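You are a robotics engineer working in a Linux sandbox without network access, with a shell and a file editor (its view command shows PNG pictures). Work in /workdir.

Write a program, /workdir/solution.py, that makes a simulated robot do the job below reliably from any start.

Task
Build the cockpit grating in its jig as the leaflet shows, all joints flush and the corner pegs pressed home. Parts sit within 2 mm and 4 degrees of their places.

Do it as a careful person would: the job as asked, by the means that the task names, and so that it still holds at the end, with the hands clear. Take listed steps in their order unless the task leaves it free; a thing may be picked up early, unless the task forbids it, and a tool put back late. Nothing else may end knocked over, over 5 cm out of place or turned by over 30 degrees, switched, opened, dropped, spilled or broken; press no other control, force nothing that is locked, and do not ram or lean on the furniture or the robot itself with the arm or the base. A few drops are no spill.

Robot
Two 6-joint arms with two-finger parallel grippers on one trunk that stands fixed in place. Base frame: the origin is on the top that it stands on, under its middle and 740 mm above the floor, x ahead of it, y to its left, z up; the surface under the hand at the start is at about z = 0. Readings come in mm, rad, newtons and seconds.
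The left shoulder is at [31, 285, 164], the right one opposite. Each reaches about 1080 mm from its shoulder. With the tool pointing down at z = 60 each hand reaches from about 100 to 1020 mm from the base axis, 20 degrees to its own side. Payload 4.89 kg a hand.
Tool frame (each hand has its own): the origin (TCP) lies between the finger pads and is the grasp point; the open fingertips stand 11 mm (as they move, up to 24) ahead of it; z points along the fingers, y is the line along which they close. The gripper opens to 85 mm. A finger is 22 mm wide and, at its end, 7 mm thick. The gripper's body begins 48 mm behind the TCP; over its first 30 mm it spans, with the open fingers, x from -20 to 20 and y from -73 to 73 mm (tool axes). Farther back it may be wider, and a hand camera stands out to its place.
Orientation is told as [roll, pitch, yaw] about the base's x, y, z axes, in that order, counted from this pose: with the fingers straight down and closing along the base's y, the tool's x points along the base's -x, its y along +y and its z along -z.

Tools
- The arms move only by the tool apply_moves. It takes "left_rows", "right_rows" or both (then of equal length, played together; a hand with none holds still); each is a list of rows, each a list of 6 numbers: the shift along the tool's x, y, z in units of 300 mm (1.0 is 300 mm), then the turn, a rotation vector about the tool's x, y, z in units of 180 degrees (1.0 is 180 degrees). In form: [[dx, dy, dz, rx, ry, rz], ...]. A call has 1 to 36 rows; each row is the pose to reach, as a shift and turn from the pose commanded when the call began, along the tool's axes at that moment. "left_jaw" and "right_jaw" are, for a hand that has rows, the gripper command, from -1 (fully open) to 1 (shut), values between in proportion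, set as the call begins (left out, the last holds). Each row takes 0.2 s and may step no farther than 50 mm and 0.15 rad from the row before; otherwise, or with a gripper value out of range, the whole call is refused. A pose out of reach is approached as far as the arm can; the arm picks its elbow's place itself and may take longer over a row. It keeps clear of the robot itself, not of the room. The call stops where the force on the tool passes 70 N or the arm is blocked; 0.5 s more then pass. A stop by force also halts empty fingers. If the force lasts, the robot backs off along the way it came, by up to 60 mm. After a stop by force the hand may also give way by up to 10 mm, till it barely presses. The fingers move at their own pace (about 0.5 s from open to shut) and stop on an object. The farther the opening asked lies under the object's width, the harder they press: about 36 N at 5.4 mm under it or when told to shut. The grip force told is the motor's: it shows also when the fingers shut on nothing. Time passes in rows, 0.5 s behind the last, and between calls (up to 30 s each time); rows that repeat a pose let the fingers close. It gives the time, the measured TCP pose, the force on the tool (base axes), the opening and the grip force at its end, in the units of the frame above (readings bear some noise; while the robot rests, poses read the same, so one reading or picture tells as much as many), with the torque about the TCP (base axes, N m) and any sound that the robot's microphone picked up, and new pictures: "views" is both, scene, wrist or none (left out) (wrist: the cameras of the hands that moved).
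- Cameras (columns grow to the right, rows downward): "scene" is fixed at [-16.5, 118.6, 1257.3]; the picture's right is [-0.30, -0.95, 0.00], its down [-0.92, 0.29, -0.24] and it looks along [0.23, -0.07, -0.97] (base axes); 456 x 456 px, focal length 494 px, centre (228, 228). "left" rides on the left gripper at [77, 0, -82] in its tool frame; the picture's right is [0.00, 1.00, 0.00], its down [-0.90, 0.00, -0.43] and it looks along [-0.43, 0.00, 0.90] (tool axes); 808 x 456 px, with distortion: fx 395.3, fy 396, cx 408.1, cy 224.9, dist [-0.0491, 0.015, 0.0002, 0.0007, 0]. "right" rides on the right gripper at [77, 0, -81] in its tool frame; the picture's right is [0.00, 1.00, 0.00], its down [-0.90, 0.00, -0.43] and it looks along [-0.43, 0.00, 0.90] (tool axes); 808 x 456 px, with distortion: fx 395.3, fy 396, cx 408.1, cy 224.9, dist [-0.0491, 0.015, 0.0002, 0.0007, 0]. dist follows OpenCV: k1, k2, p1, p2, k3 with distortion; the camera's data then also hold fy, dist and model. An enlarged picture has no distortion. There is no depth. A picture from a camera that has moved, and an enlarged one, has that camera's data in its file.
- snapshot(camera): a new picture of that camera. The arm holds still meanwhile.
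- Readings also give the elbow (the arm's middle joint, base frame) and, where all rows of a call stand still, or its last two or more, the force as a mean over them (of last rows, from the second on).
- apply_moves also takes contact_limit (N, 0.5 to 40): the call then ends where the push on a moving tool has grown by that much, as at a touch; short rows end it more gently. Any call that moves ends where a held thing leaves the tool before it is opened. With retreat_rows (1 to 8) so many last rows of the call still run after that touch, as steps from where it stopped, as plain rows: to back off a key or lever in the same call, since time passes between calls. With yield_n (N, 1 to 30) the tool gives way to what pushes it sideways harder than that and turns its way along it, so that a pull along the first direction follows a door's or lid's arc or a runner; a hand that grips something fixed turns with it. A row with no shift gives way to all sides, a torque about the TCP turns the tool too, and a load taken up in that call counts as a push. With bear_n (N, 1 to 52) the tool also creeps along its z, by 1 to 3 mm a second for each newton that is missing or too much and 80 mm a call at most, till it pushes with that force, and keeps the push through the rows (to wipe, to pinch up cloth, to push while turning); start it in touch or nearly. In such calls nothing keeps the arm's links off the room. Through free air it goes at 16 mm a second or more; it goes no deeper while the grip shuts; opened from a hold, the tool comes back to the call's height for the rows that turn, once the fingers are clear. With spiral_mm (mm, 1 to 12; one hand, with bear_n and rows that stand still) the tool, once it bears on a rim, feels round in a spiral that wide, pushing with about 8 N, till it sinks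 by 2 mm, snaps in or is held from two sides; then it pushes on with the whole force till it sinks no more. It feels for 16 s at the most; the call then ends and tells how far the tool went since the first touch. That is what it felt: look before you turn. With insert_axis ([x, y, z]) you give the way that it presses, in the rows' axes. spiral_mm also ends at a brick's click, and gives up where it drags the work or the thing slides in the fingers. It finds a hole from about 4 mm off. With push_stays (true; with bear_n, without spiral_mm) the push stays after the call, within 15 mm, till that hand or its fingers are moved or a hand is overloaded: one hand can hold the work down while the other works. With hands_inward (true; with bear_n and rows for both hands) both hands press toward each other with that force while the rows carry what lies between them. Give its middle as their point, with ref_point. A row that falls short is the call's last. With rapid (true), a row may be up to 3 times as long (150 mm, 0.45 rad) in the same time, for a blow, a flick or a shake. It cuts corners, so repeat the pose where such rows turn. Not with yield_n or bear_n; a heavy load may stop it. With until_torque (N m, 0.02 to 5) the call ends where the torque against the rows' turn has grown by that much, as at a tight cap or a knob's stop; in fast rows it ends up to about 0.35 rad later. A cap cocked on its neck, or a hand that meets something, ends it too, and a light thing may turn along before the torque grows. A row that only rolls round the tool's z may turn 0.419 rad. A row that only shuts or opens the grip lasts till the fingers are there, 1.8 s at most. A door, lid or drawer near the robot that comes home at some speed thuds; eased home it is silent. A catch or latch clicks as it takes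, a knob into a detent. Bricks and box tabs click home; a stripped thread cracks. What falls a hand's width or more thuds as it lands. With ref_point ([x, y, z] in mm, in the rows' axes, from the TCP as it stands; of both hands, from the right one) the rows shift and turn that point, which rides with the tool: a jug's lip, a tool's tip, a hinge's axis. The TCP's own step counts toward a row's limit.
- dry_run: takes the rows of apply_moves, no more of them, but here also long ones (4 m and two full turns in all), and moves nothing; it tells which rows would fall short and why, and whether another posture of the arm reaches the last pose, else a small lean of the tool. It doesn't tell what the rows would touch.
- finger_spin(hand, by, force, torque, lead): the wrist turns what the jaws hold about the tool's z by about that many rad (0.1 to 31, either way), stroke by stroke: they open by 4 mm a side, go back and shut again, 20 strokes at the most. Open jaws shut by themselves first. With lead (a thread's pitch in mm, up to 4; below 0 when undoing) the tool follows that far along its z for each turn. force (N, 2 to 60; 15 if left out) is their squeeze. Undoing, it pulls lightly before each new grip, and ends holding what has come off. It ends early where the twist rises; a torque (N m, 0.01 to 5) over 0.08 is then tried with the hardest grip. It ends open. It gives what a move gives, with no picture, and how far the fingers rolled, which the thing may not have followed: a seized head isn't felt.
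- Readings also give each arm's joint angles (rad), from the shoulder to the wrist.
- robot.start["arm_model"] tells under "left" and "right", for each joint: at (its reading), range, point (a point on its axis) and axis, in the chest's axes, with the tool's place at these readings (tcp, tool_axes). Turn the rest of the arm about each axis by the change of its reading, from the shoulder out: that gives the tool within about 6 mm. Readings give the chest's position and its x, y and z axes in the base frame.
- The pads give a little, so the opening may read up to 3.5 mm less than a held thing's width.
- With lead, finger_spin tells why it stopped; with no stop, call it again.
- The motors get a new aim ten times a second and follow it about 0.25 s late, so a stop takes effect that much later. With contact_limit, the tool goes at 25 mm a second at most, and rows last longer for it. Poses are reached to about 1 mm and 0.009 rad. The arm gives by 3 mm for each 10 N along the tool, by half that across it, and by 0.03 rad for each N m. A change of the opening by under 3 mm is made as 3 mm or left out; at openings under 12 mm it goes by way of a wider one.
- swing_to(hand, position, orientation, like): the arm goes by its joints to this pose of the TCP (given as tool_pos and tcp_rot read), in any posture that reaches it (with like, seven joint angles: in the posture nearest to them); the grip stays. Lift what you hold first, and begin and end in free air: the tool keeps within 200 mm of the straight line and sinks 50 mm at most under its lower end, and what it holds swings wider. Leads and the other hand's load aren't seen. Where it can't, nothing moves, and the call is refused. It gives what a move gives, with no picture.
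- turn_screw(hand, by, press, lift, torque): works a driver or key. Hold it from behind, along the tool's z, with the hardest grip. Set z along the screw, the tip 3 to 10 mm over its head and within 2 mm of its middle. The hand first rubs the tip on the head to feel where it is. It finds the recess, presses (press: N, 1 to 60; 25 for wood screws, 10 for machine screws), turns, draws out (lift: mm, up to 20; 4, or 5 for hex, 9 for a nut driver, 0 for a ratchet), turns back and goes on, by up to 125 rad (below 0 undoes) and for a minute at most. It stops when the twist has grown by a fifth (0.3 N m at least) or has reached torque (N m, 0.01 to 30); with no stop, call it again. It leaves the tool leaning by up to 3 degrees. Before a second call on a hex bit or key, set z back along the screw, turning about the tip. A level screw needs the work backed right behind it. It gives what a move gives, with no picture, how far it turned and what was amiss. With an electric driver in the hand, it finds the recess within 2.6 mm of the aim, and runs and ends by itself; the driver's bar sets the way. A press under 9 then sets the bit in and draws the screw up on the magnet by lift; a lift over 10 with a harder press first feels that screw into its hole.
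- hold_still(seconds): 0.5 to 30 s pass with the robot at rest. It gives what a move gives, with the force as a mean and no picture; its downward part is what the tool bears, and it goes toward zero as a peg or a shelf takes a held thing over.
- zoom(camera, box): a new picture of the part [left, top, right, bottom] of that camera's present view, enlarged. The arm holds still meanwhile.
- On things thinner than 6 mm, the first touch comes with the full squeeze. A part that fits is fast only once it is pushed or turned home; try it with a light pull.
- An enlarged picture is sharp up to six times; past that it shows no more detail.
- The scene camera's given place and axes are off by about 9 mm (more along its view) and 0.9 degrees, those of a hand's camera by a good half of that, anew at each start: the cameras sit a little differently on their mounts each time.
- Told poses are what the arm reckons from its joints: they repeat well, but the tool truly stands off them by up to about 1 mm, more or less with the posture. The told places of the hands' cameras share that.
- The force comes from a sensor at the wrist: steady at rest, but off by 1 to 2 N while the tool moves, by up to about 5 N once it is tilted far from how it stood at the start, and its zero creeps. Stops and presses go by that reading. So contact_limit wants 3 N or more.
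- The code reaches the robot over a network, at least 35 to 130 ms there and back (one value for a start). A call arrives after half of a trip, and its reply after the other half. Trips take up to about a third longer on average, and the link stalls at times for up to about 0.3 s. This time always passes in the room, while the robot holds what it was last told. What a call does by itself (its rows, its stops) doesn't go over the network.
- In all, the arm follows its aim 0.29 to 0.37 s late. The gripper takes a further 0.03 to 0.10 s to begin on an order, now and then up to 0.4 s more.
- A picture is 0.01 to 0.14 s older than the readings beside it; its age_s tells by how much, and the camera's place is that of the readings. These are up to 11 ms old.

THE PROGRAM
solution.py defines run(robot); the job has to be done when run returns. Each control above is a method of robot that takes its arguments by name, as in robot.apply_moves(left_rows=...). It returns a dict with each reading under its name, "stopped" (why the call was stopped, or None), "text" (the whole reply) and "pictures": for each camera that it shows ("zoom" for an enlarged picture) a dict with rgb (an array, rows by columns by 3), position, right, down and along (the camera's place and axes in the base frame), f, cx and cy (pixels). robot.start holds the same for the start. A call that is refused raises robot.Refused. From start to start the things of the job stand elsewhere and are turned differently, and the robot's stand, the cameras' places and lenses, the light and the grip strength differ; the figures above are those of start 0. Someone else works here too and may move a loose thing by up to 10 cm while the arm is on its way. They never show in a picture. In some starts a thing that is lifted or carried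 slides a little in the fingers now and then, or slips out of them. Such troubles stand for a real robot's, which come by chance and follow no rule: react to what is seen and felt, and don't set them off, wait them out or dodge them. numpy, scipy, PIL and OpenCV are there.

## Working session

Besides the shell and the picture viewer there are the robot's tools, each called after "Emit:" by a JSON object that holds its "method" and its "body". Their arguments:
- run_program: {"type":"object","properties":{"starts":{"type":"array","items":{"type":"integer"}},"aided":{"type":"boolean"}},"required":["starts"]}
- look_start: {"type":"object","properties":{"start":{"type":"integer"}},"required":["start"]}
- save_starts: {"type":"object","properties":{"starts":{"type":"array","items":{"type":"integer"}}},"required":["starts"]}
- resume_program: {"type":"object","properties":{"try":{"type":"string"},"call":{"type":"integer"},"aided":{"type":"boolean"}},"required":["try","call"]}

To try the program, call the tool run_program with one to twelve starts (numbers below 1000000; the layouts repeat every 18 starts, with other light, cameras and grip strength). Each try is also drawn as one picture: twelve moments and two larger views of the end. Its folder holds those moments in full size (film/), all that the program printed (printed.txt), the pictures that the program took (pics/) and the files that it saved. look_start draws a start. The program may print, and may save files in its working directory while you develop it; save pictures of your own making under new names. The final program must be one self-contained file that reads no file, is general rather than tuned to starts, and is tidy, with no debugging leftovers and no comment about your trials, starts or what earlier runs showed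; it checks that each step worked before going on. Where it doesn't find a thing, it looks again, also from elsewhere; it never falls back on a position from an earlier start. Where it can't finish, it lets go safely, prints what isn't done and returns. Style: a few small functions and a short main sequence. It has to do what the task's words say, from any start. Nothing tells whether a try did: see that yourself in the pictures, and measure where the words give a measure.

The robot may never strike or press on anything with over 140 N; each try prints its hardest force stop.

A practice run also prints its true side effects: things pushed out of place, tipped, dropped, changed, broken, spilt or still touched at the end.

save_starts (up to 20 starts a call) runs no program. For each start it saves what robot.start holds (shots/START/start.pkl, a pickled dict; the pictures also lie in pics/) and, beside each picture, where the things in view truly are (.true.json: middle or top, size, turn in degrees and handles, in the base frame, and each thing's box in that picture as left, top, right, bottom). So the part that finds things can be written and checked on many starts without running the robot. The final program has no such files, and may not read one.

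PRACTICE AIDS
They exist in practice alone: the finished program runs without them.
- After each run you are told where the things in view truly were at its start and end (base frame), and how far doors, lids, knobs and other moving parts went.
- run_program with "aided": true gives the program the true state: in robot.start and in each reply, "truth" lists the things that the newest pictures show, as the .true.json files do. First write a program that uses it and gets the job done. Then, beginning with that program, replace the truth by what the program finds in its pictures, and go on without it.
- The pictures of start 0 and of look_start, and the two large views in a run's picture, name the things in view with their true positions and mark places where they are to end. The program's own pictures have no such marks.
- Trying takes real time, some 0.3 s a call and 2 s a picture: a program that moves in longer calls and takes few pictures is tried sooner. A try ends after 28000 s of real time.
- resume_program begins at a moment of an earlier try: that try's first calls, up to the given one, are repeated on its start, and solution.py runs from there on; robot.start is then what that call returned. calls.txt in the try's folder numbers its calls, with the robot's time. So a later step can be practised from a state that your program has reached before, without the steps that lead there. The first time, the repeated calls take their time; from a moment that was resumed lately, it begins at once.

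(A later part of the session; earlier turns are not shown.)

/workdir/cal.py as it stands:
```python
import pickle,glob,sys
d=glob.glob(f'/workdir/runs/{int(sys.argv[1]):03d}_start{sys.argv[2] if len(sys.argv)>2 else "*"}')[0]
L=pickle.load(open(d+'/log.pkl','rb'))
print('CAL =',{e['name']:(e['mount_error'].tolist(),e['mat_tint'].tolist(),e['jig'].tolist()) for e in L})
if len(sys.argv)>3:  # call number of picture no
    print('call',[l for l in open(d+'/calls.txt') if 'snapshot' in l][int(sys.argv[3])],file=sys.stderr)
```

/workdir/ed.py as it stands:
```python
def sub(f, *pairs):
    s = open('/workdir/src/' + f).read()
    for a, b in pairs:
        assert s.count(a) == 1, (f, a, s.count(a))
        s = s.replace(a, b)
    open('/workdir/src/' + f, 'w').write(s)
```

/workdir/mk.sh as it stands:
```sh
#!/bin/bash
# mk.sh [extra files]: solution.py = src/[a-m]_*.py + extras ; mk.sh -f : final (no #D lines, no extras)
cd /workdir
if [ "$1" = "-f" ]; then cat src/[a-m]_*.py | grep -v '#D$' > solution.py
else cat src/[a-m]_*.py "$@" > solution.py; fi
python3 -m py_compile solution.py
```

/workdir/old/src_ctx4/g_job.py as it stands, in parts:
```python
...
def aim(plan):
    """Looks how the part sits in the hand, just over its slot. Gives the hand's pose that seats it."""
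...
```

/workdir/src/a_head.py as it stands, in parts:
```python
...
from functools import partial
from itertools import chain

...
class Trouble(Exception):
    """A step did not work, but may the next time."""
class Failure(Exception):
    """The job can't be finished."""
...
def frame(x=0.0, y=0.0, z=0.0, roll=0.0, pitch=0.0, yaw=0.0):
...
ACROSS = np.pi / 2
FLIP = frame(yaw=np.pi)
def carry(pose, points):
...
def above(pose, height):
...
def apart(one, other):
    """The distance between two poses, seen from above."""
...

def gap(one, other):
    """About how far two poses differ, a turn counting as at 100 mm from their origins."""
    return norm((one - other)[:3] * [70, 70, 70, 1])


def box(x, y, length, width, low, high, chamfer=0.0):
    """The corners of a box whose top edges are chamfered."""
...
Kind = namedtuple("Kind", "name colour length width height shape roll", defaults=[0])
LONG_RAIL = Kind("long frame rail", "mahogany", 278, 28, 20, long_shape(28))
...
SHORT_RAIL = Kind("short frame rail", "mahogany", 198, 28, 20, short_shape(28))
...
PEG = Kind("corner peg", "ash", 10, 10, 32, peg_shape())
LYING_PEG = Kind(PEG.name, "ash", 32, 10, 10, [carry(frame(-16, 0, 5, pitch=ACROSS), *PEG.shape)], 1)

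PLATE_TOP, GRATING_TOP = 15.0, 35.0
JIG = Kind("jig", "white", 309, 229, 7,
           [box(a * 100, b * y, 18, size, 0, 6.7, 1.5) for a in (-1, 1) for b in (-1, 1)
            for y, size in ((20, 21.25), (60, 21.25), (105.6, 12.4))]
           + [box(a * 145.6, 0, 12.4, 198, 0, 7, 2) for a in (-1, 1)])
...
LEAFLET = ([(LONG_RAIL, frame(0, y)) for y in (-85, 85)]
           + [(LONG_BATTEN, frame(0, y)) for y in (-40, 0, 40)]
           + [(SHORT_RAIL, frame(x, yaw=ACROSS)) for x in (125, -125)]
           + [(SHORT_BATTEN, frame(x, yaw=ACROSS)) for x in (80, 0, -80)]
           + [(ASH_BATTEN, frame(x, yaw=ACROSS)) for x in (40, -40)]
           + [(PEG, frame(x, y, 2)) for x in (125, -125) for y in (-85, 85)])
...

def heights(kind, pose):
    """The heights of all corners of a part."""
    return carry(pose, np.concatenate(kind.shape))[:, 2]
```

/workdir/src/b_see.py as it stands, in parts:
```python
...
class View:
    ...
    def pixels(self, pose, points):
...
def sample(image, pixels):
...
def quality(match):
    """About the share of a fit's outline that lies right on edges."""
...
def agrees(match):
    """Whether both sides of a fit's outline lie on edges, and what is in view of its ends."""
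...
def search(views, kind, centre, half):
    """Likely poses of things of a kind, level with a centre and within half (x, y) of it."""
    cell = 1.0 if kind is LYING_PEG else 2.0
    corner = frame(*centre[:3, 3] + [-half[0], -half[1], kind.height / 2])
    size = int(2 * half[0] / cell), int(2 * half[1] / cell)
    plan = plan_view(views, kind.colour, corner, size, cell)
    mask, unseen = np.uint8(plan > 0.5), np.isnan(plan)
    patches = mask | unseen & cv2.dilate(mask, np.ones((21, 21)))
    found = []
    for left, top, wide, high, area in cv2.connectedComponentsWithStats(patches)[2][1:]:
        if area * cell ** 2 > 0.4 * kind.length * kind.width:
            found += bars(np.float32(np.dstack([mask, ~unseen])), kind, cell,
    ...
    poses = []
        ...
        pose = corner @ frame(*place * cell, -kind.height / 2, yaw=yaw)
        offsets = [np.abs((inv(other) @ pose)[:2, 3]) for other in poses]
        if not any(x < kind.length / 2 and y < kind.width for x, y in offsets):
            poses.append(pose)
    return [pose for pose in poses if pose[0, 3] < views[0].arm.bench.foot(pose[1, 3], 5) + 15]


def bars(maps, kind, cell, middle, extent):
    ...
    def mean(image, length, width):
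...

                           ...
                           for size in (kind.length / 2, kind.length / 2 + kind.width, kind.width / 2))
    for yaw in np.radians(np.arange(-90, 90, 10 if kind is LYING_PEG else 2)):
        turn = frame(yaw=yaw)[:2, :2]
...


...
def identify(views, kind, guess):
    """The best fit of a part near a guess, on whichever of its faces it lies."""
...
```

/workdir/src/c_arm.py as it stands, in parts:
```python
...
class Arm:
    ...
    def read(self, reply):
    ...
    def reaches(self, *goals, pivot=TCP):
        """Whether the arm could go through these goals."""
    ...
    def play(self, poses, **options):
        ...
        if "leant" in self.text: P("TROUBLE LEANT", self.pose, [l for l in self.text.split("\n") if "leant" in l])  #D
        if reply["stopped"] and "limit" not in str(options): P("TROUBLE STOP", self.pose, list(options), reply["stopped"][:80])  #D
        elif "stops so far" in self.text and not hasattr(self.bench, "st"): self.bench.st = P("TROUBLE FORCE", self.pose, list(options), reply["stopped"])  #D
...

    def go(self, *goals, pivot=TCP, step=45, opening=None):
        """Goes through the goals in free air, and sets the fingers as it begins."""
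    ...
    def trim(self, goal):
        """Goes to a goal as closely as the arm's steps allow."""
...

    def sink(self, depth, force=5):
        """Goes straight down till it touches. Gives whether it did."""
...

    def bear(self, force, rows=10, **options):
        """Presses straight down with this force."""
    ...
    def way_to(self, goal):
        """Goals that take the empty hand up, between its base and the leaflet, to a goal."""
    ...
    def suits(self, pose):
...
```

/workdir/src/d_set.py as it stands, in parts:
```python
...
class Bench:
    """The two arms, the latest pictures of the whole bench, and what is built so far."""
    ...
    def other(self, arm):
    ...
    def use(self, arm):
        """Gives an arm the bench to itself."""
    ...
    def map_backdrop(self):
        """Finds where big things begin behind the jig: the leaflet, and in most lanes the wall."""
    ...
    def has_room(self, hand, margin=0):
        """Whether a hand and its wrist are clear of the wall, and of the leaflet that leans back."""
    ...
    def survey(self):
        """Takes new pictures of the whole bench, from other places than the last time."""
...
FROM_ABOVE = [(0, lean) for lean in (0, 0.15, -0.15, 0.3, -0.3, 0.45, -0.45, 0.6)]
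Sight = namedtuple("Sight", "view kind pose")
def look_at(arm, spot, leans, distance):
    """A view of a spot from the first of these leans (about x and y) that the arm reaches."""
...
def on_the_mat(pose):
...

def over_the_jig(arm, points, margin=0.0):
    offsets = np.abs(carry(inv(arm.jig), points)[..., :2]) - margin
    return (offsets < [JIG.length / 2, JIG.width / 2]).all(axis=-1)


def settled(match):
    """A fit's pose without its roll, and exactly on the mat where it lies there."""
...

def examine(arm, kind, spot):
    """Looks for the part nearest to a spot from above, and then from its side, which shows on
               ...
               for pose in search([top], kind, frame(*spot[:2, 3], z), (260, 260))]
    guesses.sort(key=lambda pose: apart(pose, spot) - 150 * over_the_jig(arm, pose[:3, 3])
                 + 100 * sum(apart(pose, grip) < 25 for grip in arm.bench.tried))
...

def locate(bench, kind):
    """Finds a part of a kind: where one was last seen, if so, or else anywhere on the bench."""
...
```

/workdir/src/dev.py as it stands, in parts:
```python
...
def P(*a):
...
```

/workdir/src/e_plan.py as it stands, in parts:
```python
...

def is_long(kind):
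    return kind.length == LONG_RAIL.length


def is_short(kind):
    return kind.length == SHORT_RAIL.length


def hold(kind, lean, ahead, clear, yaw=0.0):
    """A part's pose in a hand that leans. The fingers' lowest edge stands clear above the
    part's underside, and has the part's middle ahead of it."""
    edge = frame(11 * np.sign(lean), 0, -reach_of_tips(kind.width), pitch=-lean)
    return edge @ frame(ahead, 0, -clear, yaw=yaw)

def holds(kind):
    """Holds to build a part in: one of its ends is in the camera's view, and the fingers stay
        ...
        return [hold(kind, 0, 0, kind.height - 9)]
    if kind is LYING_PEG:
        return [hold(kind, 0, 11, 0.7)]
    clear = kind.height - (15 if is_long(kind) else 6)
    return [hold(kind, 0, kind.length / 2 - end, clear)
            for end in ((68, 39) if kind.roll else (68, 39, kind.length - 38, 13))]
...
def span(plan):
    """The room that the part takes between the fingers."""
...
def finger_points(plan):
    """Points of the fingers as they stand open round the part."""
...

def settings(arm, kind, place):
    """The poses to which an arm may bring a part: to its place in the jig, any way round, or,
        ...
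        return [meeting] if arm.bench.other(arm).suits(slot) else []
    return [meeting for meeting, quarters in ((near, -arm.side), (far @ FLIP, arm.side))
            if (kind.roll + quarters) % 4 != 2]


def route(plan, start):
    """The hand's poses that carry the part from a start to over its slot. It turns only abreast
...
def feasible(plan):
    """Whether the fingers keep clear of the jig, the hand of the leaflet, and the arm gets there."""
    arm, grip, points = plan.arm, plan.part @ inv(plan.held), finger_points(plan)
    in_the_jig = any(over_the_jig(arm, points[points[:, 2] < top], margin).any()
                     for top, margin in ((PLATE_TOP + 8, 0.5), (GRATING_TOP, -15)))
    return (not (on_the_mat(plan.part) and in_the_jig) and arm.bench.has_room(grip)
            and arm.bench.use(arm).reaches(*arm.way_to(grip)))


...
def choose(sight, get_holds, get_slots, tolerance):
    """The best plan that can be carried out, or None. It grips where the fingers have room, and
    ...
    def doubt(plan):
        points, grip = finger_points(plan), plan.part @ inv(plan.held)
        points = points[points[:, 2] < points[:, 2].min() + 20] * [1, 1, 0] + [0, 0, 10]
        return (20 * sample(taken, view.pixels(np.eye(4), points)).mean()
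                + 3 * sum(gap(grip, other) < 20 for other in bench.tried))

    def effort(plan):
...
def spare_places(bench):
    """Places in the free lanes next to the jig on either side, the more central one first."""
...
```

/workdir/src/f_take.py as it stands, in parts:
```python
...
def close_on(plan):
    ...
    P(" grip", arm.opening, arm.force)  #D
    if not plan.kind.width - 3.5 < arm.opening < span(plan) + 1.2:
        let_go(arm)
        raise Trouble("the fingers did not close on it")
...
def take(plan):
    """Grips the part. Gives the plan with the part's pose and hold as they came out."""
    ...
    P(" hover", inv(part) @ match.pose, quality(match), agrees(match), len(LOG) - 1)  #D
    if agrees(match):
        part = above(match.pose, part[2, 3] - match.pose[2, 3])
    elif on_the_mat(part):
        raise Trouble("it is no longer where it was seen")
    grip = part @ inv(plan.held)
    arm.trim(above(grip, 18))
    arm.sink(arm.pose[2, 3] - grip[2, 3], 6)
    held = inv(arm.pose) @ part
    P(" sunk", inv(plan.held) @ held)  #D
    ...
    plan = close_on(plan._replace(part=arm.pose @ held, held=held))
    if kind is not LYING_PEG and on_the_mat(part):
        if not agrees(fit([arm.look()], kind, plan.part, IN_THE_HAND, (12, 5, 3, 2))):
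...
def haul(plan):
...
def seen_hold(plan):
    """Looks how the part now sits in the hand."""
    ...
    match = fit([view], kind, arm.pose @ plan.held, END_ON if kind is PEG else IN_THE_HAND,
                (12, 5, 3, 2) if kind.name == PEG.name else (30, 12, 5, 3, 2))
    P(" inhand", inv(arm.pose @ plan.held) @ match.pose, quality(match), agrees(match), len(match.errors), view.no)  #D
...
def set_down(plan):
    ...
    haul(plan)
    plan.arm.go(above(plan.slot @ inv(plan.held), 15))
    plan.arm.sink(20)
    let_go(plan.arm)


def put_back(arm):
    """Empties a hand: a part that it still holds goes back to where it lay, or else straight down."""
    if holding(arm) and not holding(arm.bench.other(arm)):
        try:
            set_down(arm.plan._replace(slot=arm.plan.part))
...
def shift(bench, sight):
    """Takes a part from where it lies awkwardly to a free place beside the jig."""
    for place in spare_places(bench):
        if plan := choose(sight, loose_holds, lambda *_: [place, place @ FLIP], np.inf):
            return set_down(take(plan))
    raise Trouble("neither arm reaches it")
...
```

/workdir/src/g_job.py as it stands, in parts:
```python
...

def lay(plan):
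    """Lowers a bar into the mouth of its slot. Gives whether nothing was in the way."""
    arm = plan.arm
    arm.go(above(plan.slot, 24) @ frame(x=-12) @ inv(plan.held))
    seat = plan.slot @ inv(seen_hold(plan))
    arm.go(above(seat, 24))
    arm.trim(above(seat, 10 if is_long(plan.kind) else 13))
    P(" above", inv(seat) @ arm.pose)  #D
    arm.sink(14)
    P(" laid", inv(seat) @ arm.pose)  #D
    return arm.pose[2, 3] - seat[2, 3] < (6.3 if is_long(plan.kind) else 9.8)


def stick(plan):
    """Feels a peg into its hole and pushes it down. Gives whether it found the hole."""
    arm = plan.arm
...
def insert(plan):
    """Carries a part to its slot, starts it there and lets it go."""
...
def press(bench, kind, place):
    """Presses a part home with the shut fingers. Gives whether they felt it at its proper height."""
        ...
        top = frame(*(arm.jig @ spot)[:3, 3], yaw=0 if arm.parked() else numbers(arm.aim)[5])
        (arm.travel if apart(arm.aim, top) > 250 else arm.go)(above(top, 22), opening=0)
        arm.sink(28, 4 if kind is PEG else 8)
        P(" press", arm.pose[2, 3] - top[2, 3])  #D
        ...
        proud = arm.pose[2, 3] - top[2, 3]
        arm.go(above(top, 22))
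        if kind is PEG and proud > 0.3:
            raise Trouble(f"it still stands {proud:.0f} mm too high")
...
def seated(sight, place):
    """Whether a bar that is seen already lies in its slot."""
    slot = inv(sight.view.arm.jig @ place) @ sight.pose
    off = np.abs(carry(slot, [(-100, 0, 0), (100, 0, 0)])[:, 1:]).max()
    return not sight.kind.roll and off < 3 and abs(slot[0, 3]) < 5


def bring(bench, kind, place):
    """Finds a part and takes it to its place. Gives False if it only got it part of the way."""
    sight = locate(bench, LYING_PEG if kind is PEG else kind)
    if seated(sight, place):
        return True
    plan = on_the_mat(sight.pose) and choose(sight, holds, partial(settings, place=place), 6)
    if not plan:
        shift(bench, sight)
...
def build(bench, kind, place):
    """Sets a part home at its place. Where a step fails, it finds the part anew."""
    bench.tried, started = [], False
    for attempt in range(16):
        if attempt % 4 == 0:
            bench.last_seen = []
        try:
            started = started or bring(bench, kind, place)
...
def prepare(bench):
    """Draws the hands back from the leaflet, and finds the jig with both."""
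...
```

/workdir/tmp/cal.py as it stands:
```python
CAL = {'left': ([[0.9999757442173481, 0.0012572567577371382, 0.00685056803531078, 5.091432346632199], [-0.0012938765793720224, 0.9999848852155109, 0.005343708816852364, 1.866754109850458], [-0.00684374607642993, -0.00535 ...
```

```bash
cd /workdir && python3 - <<'E'
from ed import sub
sub('a_head.py',
("""
PLATE_TOP, GRATING_TOP = 15.0, 35.0
""","""# what shows from above of a peg in a cell of the grating, and the room in which it may lean
STUB = Kind(PEG.name, "ash", 9, 9, 10, [box(0, 0, 32, 32, -20, 10)])

PLATE_TOP, GRATING_TOP = 15.0, 35.0
"""),
("""def heights(kind, pose):""","""def is_long(kind):
    return kind.length == LONG_RAIL.length


def is_short(kind):
    return kind.length == SHORT_RAIL.length


def is_peg(kind):
    return kind.name == PEG.name


def heights(kind, pose):"""))
sub('b_see.py',
("cell = 1.0 if kind is LYING_PEG else 2.0","cell = 1.0 if is_peg(kind) else 2.0"),
("10 if kind is LYING_PEG else 2)","10 if is_peg(kind) else 2)"))
sub('c_arm.py',
("""    def bear(self""","""    def lower(self, goal, halt=0):
        \"\"\"Goes over a goal and down to it, or till it touches. On the way it may halt, so high
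        above the goal, and trim its course.\"\"\"
        self.go(above(goal, self.aim[2, 3] - goal[2, 3]))
        if halt and not self.sink(self.pose[2, 3] - goal[2, 3] - halt):
            self.trim(above(goal, halt))
        self.sink(self.pose[2, 3] - goal[2, 3])

    def bear(self"""),
("def sink(self, depth, force=5):","def sink(self, depth, force=5.5):"))
s=open('src/d_set.py').read()
a=s.index('def examine('); b=s.index('def locate(')
s=s[:a]+'''def astray(arm, kind, pose):
    """Whether a part that is not built in is a bar on the jig."""
    return not is_peg(kind) and over_the_jig(arm, pose[:3, 3])


def confirm(top, kind, guesses):
    """Looks at what a view from above has shown from its side, which tells on which face it lies
    and how high. Gives the sight of it, or None if it is no part of this kind."""
    arm, first = top.arm, guesses[0]
    axis = np.array([1, 0]) if is_peg(kind) else first[:2, 0]
    away = np.sign((first - arm.jig)[:2, 3] @ [axis[1], -axis[0]])  # lest the jig hide it
    side = look_at(arm, first, [0.55 * way * axis + [0, lean] for lean in (0, 0.2, -0.2, 0.4, -0.4)
                                for way in (away, -away)], 350)
    best = max((identify([top, side], kind, guess) for guess in guesses), key=quality)
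    P(" examine", top.no, best.kind.roll, best.pose, quality(best), agrees(best))  #D
    pose = settled(best)
    afloat = not on_the_mat(pose) and heights(best.kind, pose).max() < PLATE_TOP + 8
    sure = (quality(best) > 0.5 if astray(arm, kind, pose)
            else agrees(best) and quality(best) > (0.68 if is_peg(kind) else 0.62))
    return Sight(top, best.kind, pose) if sure and not afloat else None


def examine(arm, kind, spot):
    """Finds the part of a kind that lies nearest to a spot, or before all one on the jig."""
    top = look_at(arm, spot, FROM_ABOVE, 400)
    guesses = [pose for z in (0, 18, GRATING_TOP)
               for pose in search([top], kind, frame(*spot[:2, 3], z), (260, 260))]
    guesses.sort(key=lambda pose: apart(pose, spot) - 1000 * astray(arm, kind, pose)
                 + 100 * sum(apart(pose, grip) < 25 for grip in arm.bench.tried))
    for _ in range(2):
        guesses = list(dropwhile(lambda pose: quality(identify([top], kind, pose)) < 0.56, guesses))
        same = [overlap(guesses[0], pose, kind.length / 2 + 20, 30) for pose in guesses]
        if guesses and (sight := confirm(top, kind, list(compress(guesses, same)))):
            return sight
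        guesses = list(compress(guesses, np.logical_not(same)))
    P(" nothing at", spot, top.no)  #D
    raise Trouble("nothing like it lies there")


'''+s[b:]
s+='''

def on_the_grating(bench):
    """The sights of pegs that have fallen on the grating, or stand in its cells."""
    arm = bench.use(min(bench.arms, key=lambda arm: norm(arm.base - arm.jig[:2, 3])))
    views = [look_at(arm, arm.jig @ frame(x), FROM_ABOVE, 280) for x in (-80, 0, 80)]
    P(" stubs", views[0].no, *[p[:2, 3].round() for p in search(views, STUB, frame(*arm.jig[:2, 3], GRATING_TOP), (115, 155))])  #D
    return [Sight(views[1], STUB, frame(*pose[:3, 3]))
            for pose in search(views, STUB, frame(*arm.jig[:2, 3], GRATING_TOP), (115, 155))
            if overlap(arm.jig, pose, LONG_RAIL.length / 2, SHORT_RAIL.length / 2 - 2)
            and sum(apart(pose, grip) < 10 for grip in bench.tried) < 3]
'''
open('src/d_set.py','w').write(s)
sub('a_head.py',("from itertools import chain","from itertools import chain, compress, dropwhile"),
("""def gap(one, other):""",'''def overlap(one, other, along, across):
    """Whether a pose lies within these distances along and across another one, seen from above."""
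    return (np.abs((inv(one) @ other)[:2, 3]) < [along, across]).all()


def gap(one, other):'''))
sub('b_see.py',("""        offsets = [np.abs((inv(other) @ pose)[:2, 3]) for other in poses]
        if not any(x < kind.length / 2 and y < kind.width for x, y in offsets):
""","""        if not any(overlap(other, pose, kind.length / 2, kind.width) for other in poses):
"""))
sub('d_set.py',("""def over_the_jig(arm, points, margin=0.0):
    offsets = np.abs(carry(inv(arm.jig), points)[..., :2]) - margin
    return (offsets < [JIG.length / 2, JIG.width / 2]).all(axis=-1)


""",""),
("over_the_jig(arm, pose[:3, 3])","overlap(arm.jig, pose, JIG.length / 2, JIG.width / 2)"))
sub('e_plan.py',
("""def is_long(kind):
    return kind.length == LONG_RAIL.length


def is_short(kind):
    return kind.length == SHORT_RAIL.length


""",""),
("""    if kind is LYING_PEG:
        return [hold(kind, lean, ahead, 0.7, yaw) for yaw in np.radians(range(-60, 91, 30))
                for lean, ahead in ((0, 0), (0, 8), (0, -8), (0.4, -2), (0.8, 0))]
""","""    if kind is STUB:
        return [hold(kind, 0, 0, 1, yaw) for yaw in (0, ACROSS)]
    if kind is LYING_PEG:
        return [hold(kind, lean, ahead, 0.7, yaw) for yaw in np.radians(range(-75, 91, 15))
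                for lean, ahead in ((0, 0), (0, 9), (0, -9), (0.4, -2), (0.8, 0))]
"""),
("""def settings(arm""",'''def in_the_jig(arm, points):
    """How many of these points touch the jig or what is built in it."""
    solids = [box(0, 0, JIG.length, JIG.width, -PLATE_TOP, 0), *JIG.shape]
    solids += [carry(place, np.concatenate(kind.shape)) for kind, place in arm.bench.built]
    lows, highs = (np.array([bound(solid, axis=0) for solid in solids]) for bound in (np.min, np.max))
    points, margin = carry(inv(arm.jig), points)[:, None], [1, 1, 0]
    return ((lows - margin < points) & (points < highs + margin)).all(axis=2).any(axis=1).sum()


def settings(arm'''),
("""    return [meeting for meeting, quarters in ((near, -arm.side), (far @ FLIP, arm.side))
            if (kind.roll + quarters) % 4 != 2]
""","""    return [meeting for meeting, quarters in ((near, -arm.side), (far @ FLIP, arm.side))
            if (kind.roll + quarters) % 4 != 2 and arm.bench.other(arm).suits(frame(130) @ meeting)]
"""),
('''    """Whether the fingers keep clear of the jig, the hand of the leaflet, and the arm gets there."""
    arm, grip, points = plan.arm, plan.part @ inv(plan.held), finger_points(plan)
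    in_the_jig = any(over_the_jig(arm, points[points[:, 2] < top], margin).any()
                     for top, margin in ((PLATE_TOP + 8, 0.5), (GRATING_TOP, -15)))
    return (not (on_the_mat(plan.part) and in_the_jig) and arm.bench.has_room(grip)
            and arm.bench.use(arm).reaches(*arm.way_to(grip)))
''','''    """Whether the hand has room at the part, and the arm gets there."""
    arm, grip = plan.arm, plan.part @ inv(plan.held)
    return arm.bench.has_room(grip) and arm.bench.use(arm).reaches(*arm.way_to(grip))
'''),
("""        points = points[points[:, 2] < points[:, 2].min() + 20] * [1, 1, 0] + [0, 0, 10]
        return (20 * sample(taken, view.pixels(np.eye(4), points)).mean()
                + 3 * sum(gap(grip, other) < 20 for other in bench.tried))
""","""        tips = points[points[:, 2] < points[:, 2].min() + 20] * [1, 1, 0] + [0, 0, 10]
        return (20 * sample(taken, view.pixels(np.eye(4), tips)).mean()
                + 6 * np.log2(1 + in_the_jig(plan.arm, points))
                + 3 * sum(gap(grip, other) < 20 for other in bench.tried))
"""))
sub('f_take.py',
("""    if not plan.kind.width - 3.5 < arm.opening < span(plan) + 1.2:
""","""    slack = 1.2 if on_the_mat(plan.part) else 10  # a bar on the jig may lie tilted
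    if not min(plan.kind.width - 3.5, span(plan) - slack) < arm.opening < span(plan) + slack:
"""),
("    if agrees(match):\n        part","    if agrees(match) or kind is LYING_PEG and quality(match) > 0.55:\n        part"),
("""    grip = part @ inv(plan.held)
    arm.trim(above(grip, 18))
    arm.sink(arm.pose[2, 3] - grip[2, 3], 6)
""","""    arm.lower(part @ inv(plan.held), 18)
"""),
("    if kind is not LYING_PEG and on_the_mat(part):","    if on_the_mat(part) and not is_peg(kind):"),
("if kind.name == PEG.name else","if is_peg(kind) else"),
("""    plan.arm.go(above(plan.slot @ inv(plan.held), 15))
    plan.arm.sink(20)
""","""    plan.arm.lower(above(plan.slot @ inv(plan.held), -5))
"""),
('''    """Takes a part from where it lies awkwardly to a free place beside the jig."""
    for place in spare_places(bench):
        if plan := choose(sight, loose_holds, lambda *_: [place, place @ FLIP], np.inf):
''','''    """Takes a part from where it lies awkwardly to a free place beside the jig. A peg that may
    stand on end is set down at a slant, so that it falls over."""
    slant = frame(z=10, pitch=0.7) if sight.kind is STUB else np.eye(4)
    for place in spare_places(bench):
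        slots = [place @ slant, place @ FLIP @ slant]
        if plan := choose(sight, loose_holds, lambda *_: slots, np.inf):
'''))
s=open('src/g_job.py').read()
a=s.index('def lay('); b=s.index('def stick(')
s=s[:a]+'''def lay(plan):
    """Lowers a bar into the mouth of its slot, feeling for it if need be. Gives whether it is in."""
    arm, mouth = plan.arm, 6.3 if is_long(plan.kind) else 8
    arm.lower(above(plan.slot, 28) @ frame(x=-12) @ inv(plan.held))
    seat = plan.slot @ inv(seen_hold(plan))
    arm.lower(above(seat, -2), 15)
    P(" laid", inv(seat) @ arm.pose)  #D
    for _ in range(2):
        if arm.pose[2, 3] - seat[2, 3] > mouth:
            arm.bear(8, spiral_mm=4)
            P(" felt", inv(seat) @ arm.pose)  #D
    return arm.pose[2, 3] - seat[2, 3] < mouth


'''+s[b:]
open('src/g_job.py','w').write(s)
sub('g_job.py',
("""(above(top, 22), opening=0)
        arm.sink(28, 4""","""(above(top, 32), opening=0)
        arm.sink(38, 4"""),
("        arm.go(above(top, 22))\n","        arm.go(above(top, 32))\n"),
('''    """Whether a bar that is seen already lies in its slot."""
    slot = inv(sight.view.arm.jig @ place) @ sight.pose
    off = np.abs(carry(slot, [(-100, 0, 0), (100, 0, 0)])[:, 1:]).max()
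    return not sight.kind.roll and off < 3 and abs(slot[0, 3]) < 5
''','''    """Whether a bar that is seen may already lie in its slot. That a short one lies on the wrong
    face is not sure to be seen there, but will be felt."""
    slot = inv(sight.view.arm.jig @ place) @ sight.pose
    off = np.abs(carry(slot, [(-80, 0, 0), (80, 0, 0)])[:, 1]).max()
    return (is_short(sight.kind) or not sight.kind.roll) and off < 6 and abs(slot[0, 3]) < 8
'''),
('''    sight = locate(bench, LYING_PEG if kind is PEG else kind)
    if seated(sight, place):
        return True
    plan = on_the_mat(sight.pose) and choose(sight, holds, partial(settings, place=place), 6)
''','''    fallen = kind is PEG and bench.last_seen and on_the_grating(bench)
    sight = fallen[0] if fallen else locate(bench, LYING_PEG if kind is PEG else kind)
    if not is_peg(kind) and seated(sight, place) and press(bench, kind, place):
        return True
    plan = on_the_mat(sight.pose) and choose(sight, holds, partial(settings, place=place),
                                             2 if kind is PEG else 6)
'''),
('''    bench.tried, started = [], False
    for attempt in range(16):
        if attempt % 4 == 0:
            bench.last_seen = []
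''','''    bench.tried, bench.last_seen, started = [], [], False
    for attempt in range(1, 17):
'''),
('''                put_back(arm)
    raise Failure(f"the {kind''','''                put_back(arm)
            if attempt % 4 == 0:
                bench.last_seen = [bench.arms[0].jig]
    raise Failure(f"the {kind'''))
sub('c_arm.py',('''if reply["stopped"] and "limit" not in str(options):''','''if reply["stopped"] and "limit" not in str(options) and "spiral_mm" not in options:'''))
E
grep -n "over_the_jig" src/*.py; ./mk.sh src/dev.py; awk 'length>104 && !/#D$/' src/[a-m]_*.py
```

```text
    sections = [(0, 11, 8), (4, 11, 8), *[(z, 11, 13) for z in range(8, 36, 5)], (39, 20, 24), (48, 20, 32)]
```

```bash
cd /workdir && python3 - <<'E'
from ed import sub
sub('f_take.py',
("""    slack = 1.2 if on_the_mat(plan.part) else 10  # a bar on the jig may lie tilted
    if not min(plan.kind.width - 3.5, span(plan) - slack) < arm.opening < span(plan) + slack:
""","""    least, slack = (plan.kind.width - 3.5, 1.2) if on_the_mat(plan.part) else (6, 12)
    if not least < arm.opening < span(plan) + slack:
"""))
sub('e_plan.py',
("""    sections = [(0, 11, 8), (4, 11, 8), *[(z, 11, 13) for z in range(8, 36, 5)], (39, 20, 24), (48, 20, 32)]
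""","""    sections = [(z, 11, 8 if z < 8 else 13) for z in range(0, 37, 4)] + [(39, 20, 24), (48, 20, 32)]
"""))
E
cat > src/x_res.py <<'E'

def mk(robot, cal, built=0):
    robot.start.setdefault("arm_model", {"left": {"point": [[60., 420., 0]]}, "right": {"point": [[60., -420., 0]]}})
    bench = Bench(robot)
    bench.built += LEAFLET[:built]
    for a in bench.arms:
        a.mount_error, a.mat_tint, a.jig = (np.array(x) for x in cal[a.name])
    return bench

def go_on(bench, count, seen=None, survey=True):
    global bring
    if survey:
        bench.survey(); bench.map_backdrop()
    old = bring
    def first(bench, kind, place):
        global bring
        bring = old
        if seen is not None: bench.last_seen = [seen]
        return old(bench, kind, place)
    bring = first
    for kind, place in LEAFLET[len(bench.built):][:count]:
        P(kind.name, place[:2, 3])
        build(bench, kind, place)
E
python3 cal.py 48 300 20 > tmp/cal.py; cat > tmp/x.py <<'E'

def run(robot):
    bench = mk(robot, CAL, 0)
    go_on(bench, 2, frame(430, 50))
E
./mk.sh src/x_res.py tmp/cal.py tmp/x.py src/dev.py
```

```text
call 88 164.8 s snapshot
```

Emit:
{"method": "resume_program", "body": {"try": "runs/048_start300", "call": 88}}

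```text
start 300: the program crashed; ended at 2165 s after 981 calls; force stops 0; side effects: none; picture: runs/050_start300/film.png
truly, at the start (base frame, mm): long frame rail middle [336.0, 233.0, 10.0], turned -3.0 degrees; long frame rail middle [337.0, 296.0, 10.0], turned 0.0 degrees; long batten middle [360.0, 353.0, 10.0], turned 0.0 degrees; long batten middle [423.0, 416.0, 10.0], turned -180.0 degrees; long batten middle [398.0, 574.0, 10.0], turned 53.0 degrees; short frame rail middle [181.0, 42.0, 10.0], turned 102.0 degrees; short frame rail middle [288.0, -123.0, 10.0], turned -2.0 degrees; short batten middle [254.0, -183.0, 10.0], turned -6.0 degrees; ash batten middle [228.0, -269.0, 10.0], turned 26.0 degrees; short batten middle [502.0, -299.0, 10.0], turned 83.0 degrees; ash batten middle [291.0, -388.0, 10.0], turned -3.0 degrees; short batten middle [367.0, -516.0, 10.0], turned 172.0 degrees; corner peg middle [485.0, -66.0, 5.0], turned -50.0 degrees; corner peg middle [480.0, 112.0, 5.0], turned 138.0 degrees; corner peg middle [468.0, -11.0, 5.0], turned -169.0 degrees; leaflet middle [636.0, 158.0, 133.0], turned -86.0 degrees
truly, at the end (base frame, mm): long frame rail middle [430.0, 50.0, 25.0], turned -90.0 degrees; long frame rail middle [345.0, -593.0, 10.0], turned 2.0 degrees; long batten middle [360.0, 353.0, 10.0], turned 0.0 degrees; long batten middle [423.0, 416.0, 10.0], turned -180.0 degrees; long batten middle [398.0, 574.0, 10.0], turned 53.0 degrees; short frame rail middle [181.0, 42.0, 10.0], turned 102.0 degrees; short frame rail middle [288.0, -123.0, 10.0], turned -2.0 degrees; short batten middle [254.0, -183.0, 10.0], turned -6.0 degrees; ash batten middle [228.0, -269.0, 10.0], turned 26.0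 degrees; short batten middle [502.0, -299.0, 10.0], turned 83.0 degrees; ash batten middle [291.0, -388.0, 10.0], turned -3.0 degrees; short batten middle [367.0, -516.0, 10.0], turned 172.0 degrees; corner peg middle [485.0, -66.0, 5.0], turned -50.0 degrees; corner peg middle [480.0, 112.0, 5.0], turned 138.0 degrees; corner peg middle [468.0, -11.0, 5.0], turned -169.0 degrees; corner peg middle [209.0, -444.0, 5.0], turned -29.0 degrees
long frame rail: the right arm was held up: out of reach
long frame rail: the right arm was held up: stopped in row 6 (right hand): the held thing left the tool; the commanded pose is now the measured one
long frame rail: the left arm was held up: out of reach
long frame rail: the right arm was held up: out of reach
long frame rail: the left arm was held up: out of reach
long frame rail: the left arm was held up: out of reach
long frame rail: the left arm was held up: out of reach
long frame rail: the right arm was held up: out of reach
long frame rail: the left arm was held up: out of reach
long frame rail: the left arm was held up: out of reach
long frame rail: the left arm was held up: out of reach
long frame rail: the left arm was held up: out of reach
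long frame rail: the left arm was held up: out of reach
long frame rail: the left arm was held up: out of reach
long frame rail: the left arm was held up: out of reach
long frame rail: the left arm was held up: out of reach
long frame rail: the left arm was held up: out of reach
long frame rail: the left arm was held up: out of reach
real 798 pics 139
Traceback (most recent call last):
  File "solution.py", line 1268, in run
    _run(robot)
    ~~~~^^^^^^^
  File "solution.py", line 1246, in run
    go_on(bench, 2, frame(430, 50))
    ~~~~~^^^^^^^^^^^^^^^^^^^^^^^^^^
  File "solution.py", line 1241, in go_on
    build(bench, kind, place)
    ~~~~~^^^^^^^^^^^^^^^^^^^^
  File "solution.py", line 1189, in build
    raise Failure(f"the {kind.name} can't be set in its place")
<run_path>.Failure: the long frame rail can't be set in its place
```

```bash
cd /workdir && grep -v '^  dry' runs/050_start300/dbg.txt | cut -c1-260 | awk '/^ held/{h++; if(h%7!=1) next} {print}' | head -70 | cut -c1-250
```

```text
long frame rail [  0. -85.]
 examine 8 2 [437.4  48.5  21.1 -26.1  -0.   89.1] 0.88 True
 spare (array([], dtype=int64), array([295]))
 plan right [433.   48.5  20.    0.   -0.   89.1] [20.  0.  0.] doubt 0.0 slot [364.7 295.   28.7   0.    0.    0. ]
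 hover [-2.5  2.5 -4.   0.   0.  -0.1] 0.68 False 18
 sunk [-0.4  0.4  0.5 -0.1 -0.   0.1]
 grip 30.8 [-1.1  0.3  2.2]
 examine 19 2 [344.8 294.1  -0.7  -0.5  -0.1   0.2] 0.91 True
 plan left [344.8 294.2   0.    0.    0.    0.2] [-71.   0.   0.] doubt 0.0 slot [ 415.7 -170.   110.3   45.     0.   180. ]
 hover [ 0.6  0.6 -1.   0.   0.  -0.1] 0.89 True 21
 sunk [-0.1  0.1 -1.1  0.3 -0.   0.3]
 grip 28.1 [-0.2  0.1  0.3]
 inhand [ 2.   0.7 -0.3 -0.  -0.2  0.3] 0.84 True 74 23
TROUBLE the right arm was held up: out of reach 24 ['time: 331.5\n', 'time: 345.0\n']
 examine 24 2 [345.6 294.1  -1.   -0.6  -0.2  -0.2] 0.94 True
 plan right [345.6 294.2   0.    0.    0.  179.8] [-71.   0.   0.] doubt 0.0 slot [416.1 268.8 110.3 -45.    0.  180. ]
 hover [-0.1  0.6 -0.3  0.   0.  -0.1] 0.87 True 26
 sunk [-0.   0.3 -0.1 -0.2 -0.1 -0.1]
 grip 28.1 [0.  0.7 0.3]
TROUBLE STOP [415.5 287.3 133.9  -3.8   0.  179.8] [] stopped in row 6 (right hand): the held thing left the tool; the commanded pose 
 held [415.5 287.3 133.9  -3.8   0.  179.8] [416.1 268.7 125.3 -45.    0.  180. ] ["right joints allow a turn about the tool's z of: [5.236, -0.698]", 'stopped in row 6 (right hand): the held thing left the tool; the commanded pose is now the measure
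TROUBLE the right arm was held up: stopped in row 6 (right hand): the held thing left the tool; the commanded pose is now the measured one 28 ['time: 386.8\n', 'time: 413.7\n']
 examine 28 2 [362.2 294.8  -0.7  -0.   -0.1   0.4] 0.92 True
 plan right [ 362.2  294.8    0.     0.     0.  -179.6] [-100.    0.    0.] doubt 0.0 slot [445.1 268.8 110.3 -45.    0.  180. ]
 hover [ 1.9  0.9 -0.9  0.   0.  -0.2] 0.84 True 30
 sunk [ 0.4 -0.   0.1  0.   0.  -0.1]
 grip 28.1 [0.1 0.3 0.6]
 inhand [-0.4  0.5 -0.5 -0.  -0.1 -0.3] 0.77 True 71 32
 held [275.  340.9 169.9 -44.9   0.5   0.2] [274.  298.7 128.8 -45.    0.4  -0. ] ["left hand out of reach, approached as far as the arm can: row 1 (row 1: the arm would meet the robot's body; short by 29.0 mm and 0.0 rad)", "left joints allow a turn
TROUBLE the left arm was held up: out of reach 33 ['time: 493.8\n', 'time: 479.0\n']
 examine 33 0 [336.  232.9   0.5   1.5  -0.3  -3. ] 0.83 True
 plan right [335.9 232.6   0.    0.    0.   -3. ] [-126.    0.    0.] doubt 0.0 slot [430.  175.1  43.6   0.    0.  -90. ]
 hover [ 1.3 -0.6 -0.5  0.   0.  -0.1] 0.85 True 35
 sunk [-0.4  0.4  0.1  0.   0.   0. ]
 grip 28.1 [-0.5  0.7  1.3]
 inhand [ 0.3  1.   0.  -0.1 -0.   0.4] 0.89 True 75 37
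 laid [ 0.4  0.5  0.1 -0.2 -0.   0.2]
 press -0.25
 press -0.45
long frame rail [ 0. 85.]
 hints long frame rail [337. 232.]
 examine 38 2 [361.6 294.3   0.1   1.9  -0.1   0.7] 0.87 True
 plan left [361.6 294.    0.    0.    0.    0.7] [-71.   0.   0.] doubt 0.0 slot [ 415.7 -170.   110.3   45.     0.   180. ]
 hover [ 0.7 -0.2 -1.   0.   0.  -0.1] 0.9 True 40
 sunk [-0.5  0.5  0.1  0.2  0.  -0.1]
 grip 28.1 [0.  0.1 0.3]
 inhand [ 2.3  0.1 -0.3 -0.  -0.3  0. ] 0.84 True 74 42
 held [ 271.1 -241.9  191.    45.3    0.2   -0.3] [ 271.6 -242.5  169.8   45.2    0.3   -0.4] ["right hand out of reach, approached as far as the arm can: row 1 (row 1: the arm would meet the robot's body; short by 21.0 mm and 0.0 rad)", "right joint
TROUBLE the right arm was held up: out of reach 43 ['time: 653.6\n', 'time: 667.0\n']
 examine 43 2 [362.  292.7  -0.9  -0.3  -0.1   0.7] 0.94 True
 plan right [ 362.   292.7    0.     0.     0.  -179.3] [-71.   0.   0.] doubt 0.0 slot [416.1 268.8 110.3 -45.    0.  180. ]
 hover [ 0.1  0.6 -0.5  0.   0.  -0.1] 0.88 True 45
 sunk [-0.3  0.4 -0.9 -0.   0.1 -0.1]
 grip 28.1 [-0.3  1.  -0.3]
 inhand [ 0.7  0.4 -0.2 -0.  -0.2 -0.3] 0.77 True 86 47
TROUBLE LEANT [330.6 384.5 227.8 -40.5  -0.3   5.3] ['the left upper arm leant on something, up to 4 N']
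 held [273.  341.7 192.4 -44.5  -0.1  -0.5] [273.2 342.  169.7 -44.8  -0.1  -0.5] ["left hand out of reach, approached as far as the arm can: row 1 (row 1: the arm would meet the robot's body; short by 23.0 mm and 0.0 rad)", "left joints allow a turn
TROUBLE the left arm was held up: out of reach 48 ['time: 750.8\n', 'time: 737.5\n']
 examine 48 2 [361.7 292.   -0.8  -0.7  -0.2   1.3] 0.93 True
 plan right [361.6 292.1   0.    0.    0.    1.3] [-100.    0.    0.] doubt 0.0 slot [445.1 268.8 110.3 -45.    0.  180. ]
 hover [ 1.5 -0.8 -1.6  0.   0.  -0.2] 0.83 True 50
 sunk [ 0.3 -0.1  0.1 -0.1  0.1  0.1]
 grip 28.1 [-0.2  0.6  0.4]
 inhand [-0.5  1.2 -0.4 -0.  -0.2  0.1] 0.75 True 70 52
 held [274.  341.7 169.8 -45.    0.5   0. ] [274.6 299.  127.5 -45.2   0.2  -0. ] ["left hand out of reach, approached as far as the arm can: row 1 (row 1: the arm would meet the robot's body; short by 30.0 mm and 0.0 rad)", "left joints allow a turn
TROUBLE the left arm was held up: out of reach 53 ['time: 852.7\n', 'time: 838.1\n']
 examine 53 2 [361.4 291.8  -0.7  -0.4  -0.2   1.7] 0.93 True
 plan right [ 361.4  291.9    0.     0.     0.  -178.3] [-100.    0.    0.] doubt 0.0 slot [445.1 268.8 110.3 -45.    0.  180. ]
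 hover [ 1.5  0.6 -0.9  0.   0.  -0.1] 0.83 True 55
 sunk [ 0.3 -0.4  0.2  0.3 -0.1 -0.1]
```

```bash
cd /workdir && grep -n -A16 "^def settings" old/src_ctx5/e_plan.py old/src_ctx4/e_plan.py | cut -c1-170; grep -h "^ meet" runs/04[5-8]*/dbg.txt | awk '{gsub(/[][]/," "); if ($4>105 && ($5>30||$5<-30)) print}' | head -20; grep -h "^ meet" runs/0[23]*/dbg.txt | head
```

```text
old/src_ctx5/e_plan.py:62:def settings(arm, kind, place):
old/src_ctx5/e_plan.py-63-    """The poses to which an arm may bring a part: to its place in the jig, any way round, or,
old/src_ctx5/e_plan.py-64-    if it is on the wrong face, beside the jig and half tipped over to meet the other hand."""
old/src_ctx5/e_plan.py-65-    slot = arm.jig @ place
old/src_ctx5/e_plan.py-66-    if not kind.roll:
old/src_ctx5/e_plan.py-67-        return [slot @ frame(yaw=turns * ACROSS) for turns in range(0, 4, 1 if kind is PEG else 2)]
old/src_ctx5/e_plan.py-68-    x, y = arm.jig[:2, 3]
old/src_ctx5/e_plan.py-69-    way = arm.side if arm.side * y < 30 else -arm.side
old/src_ctx5/e_plan.py-70-    meeting = frame(x, y + 240 * way, 90, roll=-arm.side * np.pi / 4)
old/src_ctx5/e_plan.py-71-    if kind is LYING_PEG:
old/src_ctx5/e_plan.py-72-        return [meeting @ frame(yaw=-arm.side * ACROSS)] if arm.bench.other(arm).suits(slot) else []
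old/src_ctx5/e_plan.py-73-    return [meeting @ turn for turn, quarters in ((np.eye(4), -arm.side), (FLIP, arm.side))
old/src_ctx5/e_plan.py-74-            if (kind.roll + quarters) % 4 != 2]
old/src_ctx5/e_plan.py-75-
old/src_ctx5/e_plan.py-76-
old/src_ctx5/e_plan.py-77-def route(plan, start):
old/src_ctx5/e_plan.py-78-    """The hand's poses that carry the part from a start to over its slot. It turns only abreast
--
old/src_ctx4/e_plan.py:57:def settings(arm, kind, place):
old/src_ctx4/e_plan.py-58-    """The poses to which an arm may bring a part: to its place in the jig, either way round,
old/src_ctx4/e_plan.py-59-    or, if it is on the wrong face, half tipped over to meet the other hand."""
old/src_ctx4/e_plan.py-60-    if kind.roll:
old/src_ctx4/e_plan.py-61-        meeting = frame(arm.jig[0, 3], 0, 130, roll=-arm.side * np.pi / 4)
old/src_ctx4/e_plan.py-62-        return [meeting @ turn for turn, quarters in ((np.eye(4), -arm.side), (FLIP, arm.side))
old/src_ctx4/e_plan.py-63-                if (kind.roll + quarters) % 4 != 2]
old/src_ctx4/e_plan.py-64-    slot = arm.jig @ place
old/src_ctx4/e_plan.py-65-    if kind is not PEG:
old/src_ctx4/e_plan.py-66-        return [slot, slot @ FLIP]
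old/src_ctx4/e_plan.py-67-    middle = carry(slot, [0, 0, kind.height / 2])
old/src_ctx4/e_plan.py-68-    outward = np.arctan2(*(middle[:2] - arm.base)[::-1])
old/src_ctx4/e_plan.py-69-    return [frame(*middle, 0, np.pi / 2, yaw) @ frame(z=-kind.height / 2)
old/src_ctx4/e_plan.py-70-            for yaw in np.radians([90, -90, 120, -120]) if np.cos(yaw - outward) > -0.3]
old/src_ctx4/e_plan.py-71-
old/src_ctx4/e_plan.py-72-
old/src_ctx4/e_plan.py-73-def route(plan, start):
 meet   426.2 -164.7  131.2   44.9    0.2 -179.9    335.3 -202.2  132.6   44.5    0.4   -0.    -0.2  1.5  0.4 
 meet   363.8 -416.3  131.5   45.2    0.    -0.2    456.1 -379.2  132.2   44.6   -0.4  179.8    4.2 -1.8 -1.  
 meet   426.5 -364.6  130.5   45.     0.2 -179.8    335.5 -402.8  131.7   44.8   -0.1   -0.1   -0.3 -3.2  1.  
 meet [364.8 -25.6 171.   45.2   0.3   0. ] [ 455.3   12.8  171.5   44.9   -0.3 -179.9] [ 1.9 -2.3  3.3]
 meet [363.9 -26.9 172.2  45.1   0.   -0.2] [456.5  13.2 171.4  44.9   0.  180. ] [ 1.6 -1.2 -2.1]
 meet [335.3  25.9 170.6 -45.    0.1  -0.1] [454.4 -14.3 171.  -45.    0.  179.8] [ 0.   0.7 -0.5]
```

```bash
cd /workdir && for d in runs/04[5-7]_start*; do echo -n "${d##*_start}:$(grep -h '^cal left' $d/dbg.txt | sed 's/.*\] \[//' | awk '{printf "%.0f,%.0f", $1,$2}')  "; done; echo
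python3 - <<'E'
from ed import sub
s=open('/workdir/src/e_plan.py').read()
a=s.index('    x, y = arm.jig[:2, 3]\n    near, far'); b=s.index('def route(')
s=s[:a]+'''    y = arm.jig[1, 3]
    meeting = frame(arm.base[0] + 335, y - np.copysign(240, y), 100, roll=-arm.side * np.pi / 4)
    if kind is LYING_PEG:
        return [meeting @ frame(yaw=-arm.side * ACROSS)] if arm.bench.other(arm).suits(slot) else []
    return [meeting @ turn for turn, quarters in ((np.eye(4), -arm.side), (FLIP, arm.side))
            if (kind.roll + quarters) % 4 != 2]


'''+s[b:]
open('/workdir/src/e_plan.py','w').write(s)
E
cat > tmp/x.py <<'E'

settings0, hand_over0, TODO = settings, hand_over, [0]
def settings(arm, kind, place):
    return settings0(arm, kind._replace(roll=(kind.roll + 2) % 4) if TODO[0] > 0 else kind, place)
def hand_over(plan, place):
    TODO[0] -= 1
    return hand_over0(plan, place)
def run(robot):
    bench = Bench(robot)
    prepare(bench)
    for kind, place in (LEAFLET[0], LEAFLET[7]):
        P(kind.name, place[:2, 3])
        for attempt in range(2):
            bench.tried, bench.last_seen, TODO[0] = [], [], 2
            try:
                sight = locate(bench, kind)
                plan = choose(sight, lambda k: holds(k._replace(roll=2)), partial(settings, place=place), 6)
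                if not plan: P("TROUBLE no plan"); break
                plan = take(plan); home = plan.part
                while plan.kind.roll or TODO[0] > 0:
                    plan = hand_over(plan, place)
                if is_long(kind):
                    insert(plan); press(bench, kind, place); bench.built.append((kind, place))
                else:
                    haul(plan)
                break
            except Trouble as t:
                P("TROUBLE", t)
                for arm in bench.arms: put_back(arm)
E
./mk.sh tmp/x.py src/dev.py
```

```text
13:395,51  14:395,51  15:395,1  16:395,-0  17:395,-150  8:345,99  0:394,51  1:394,100  17:396,-150  2:394,50  3:396,249  8:345,99  10:345,100  11:395,50  12:345,50  4:  5:396,150  6:395,-50  7:345,101  9:395,-49  
```

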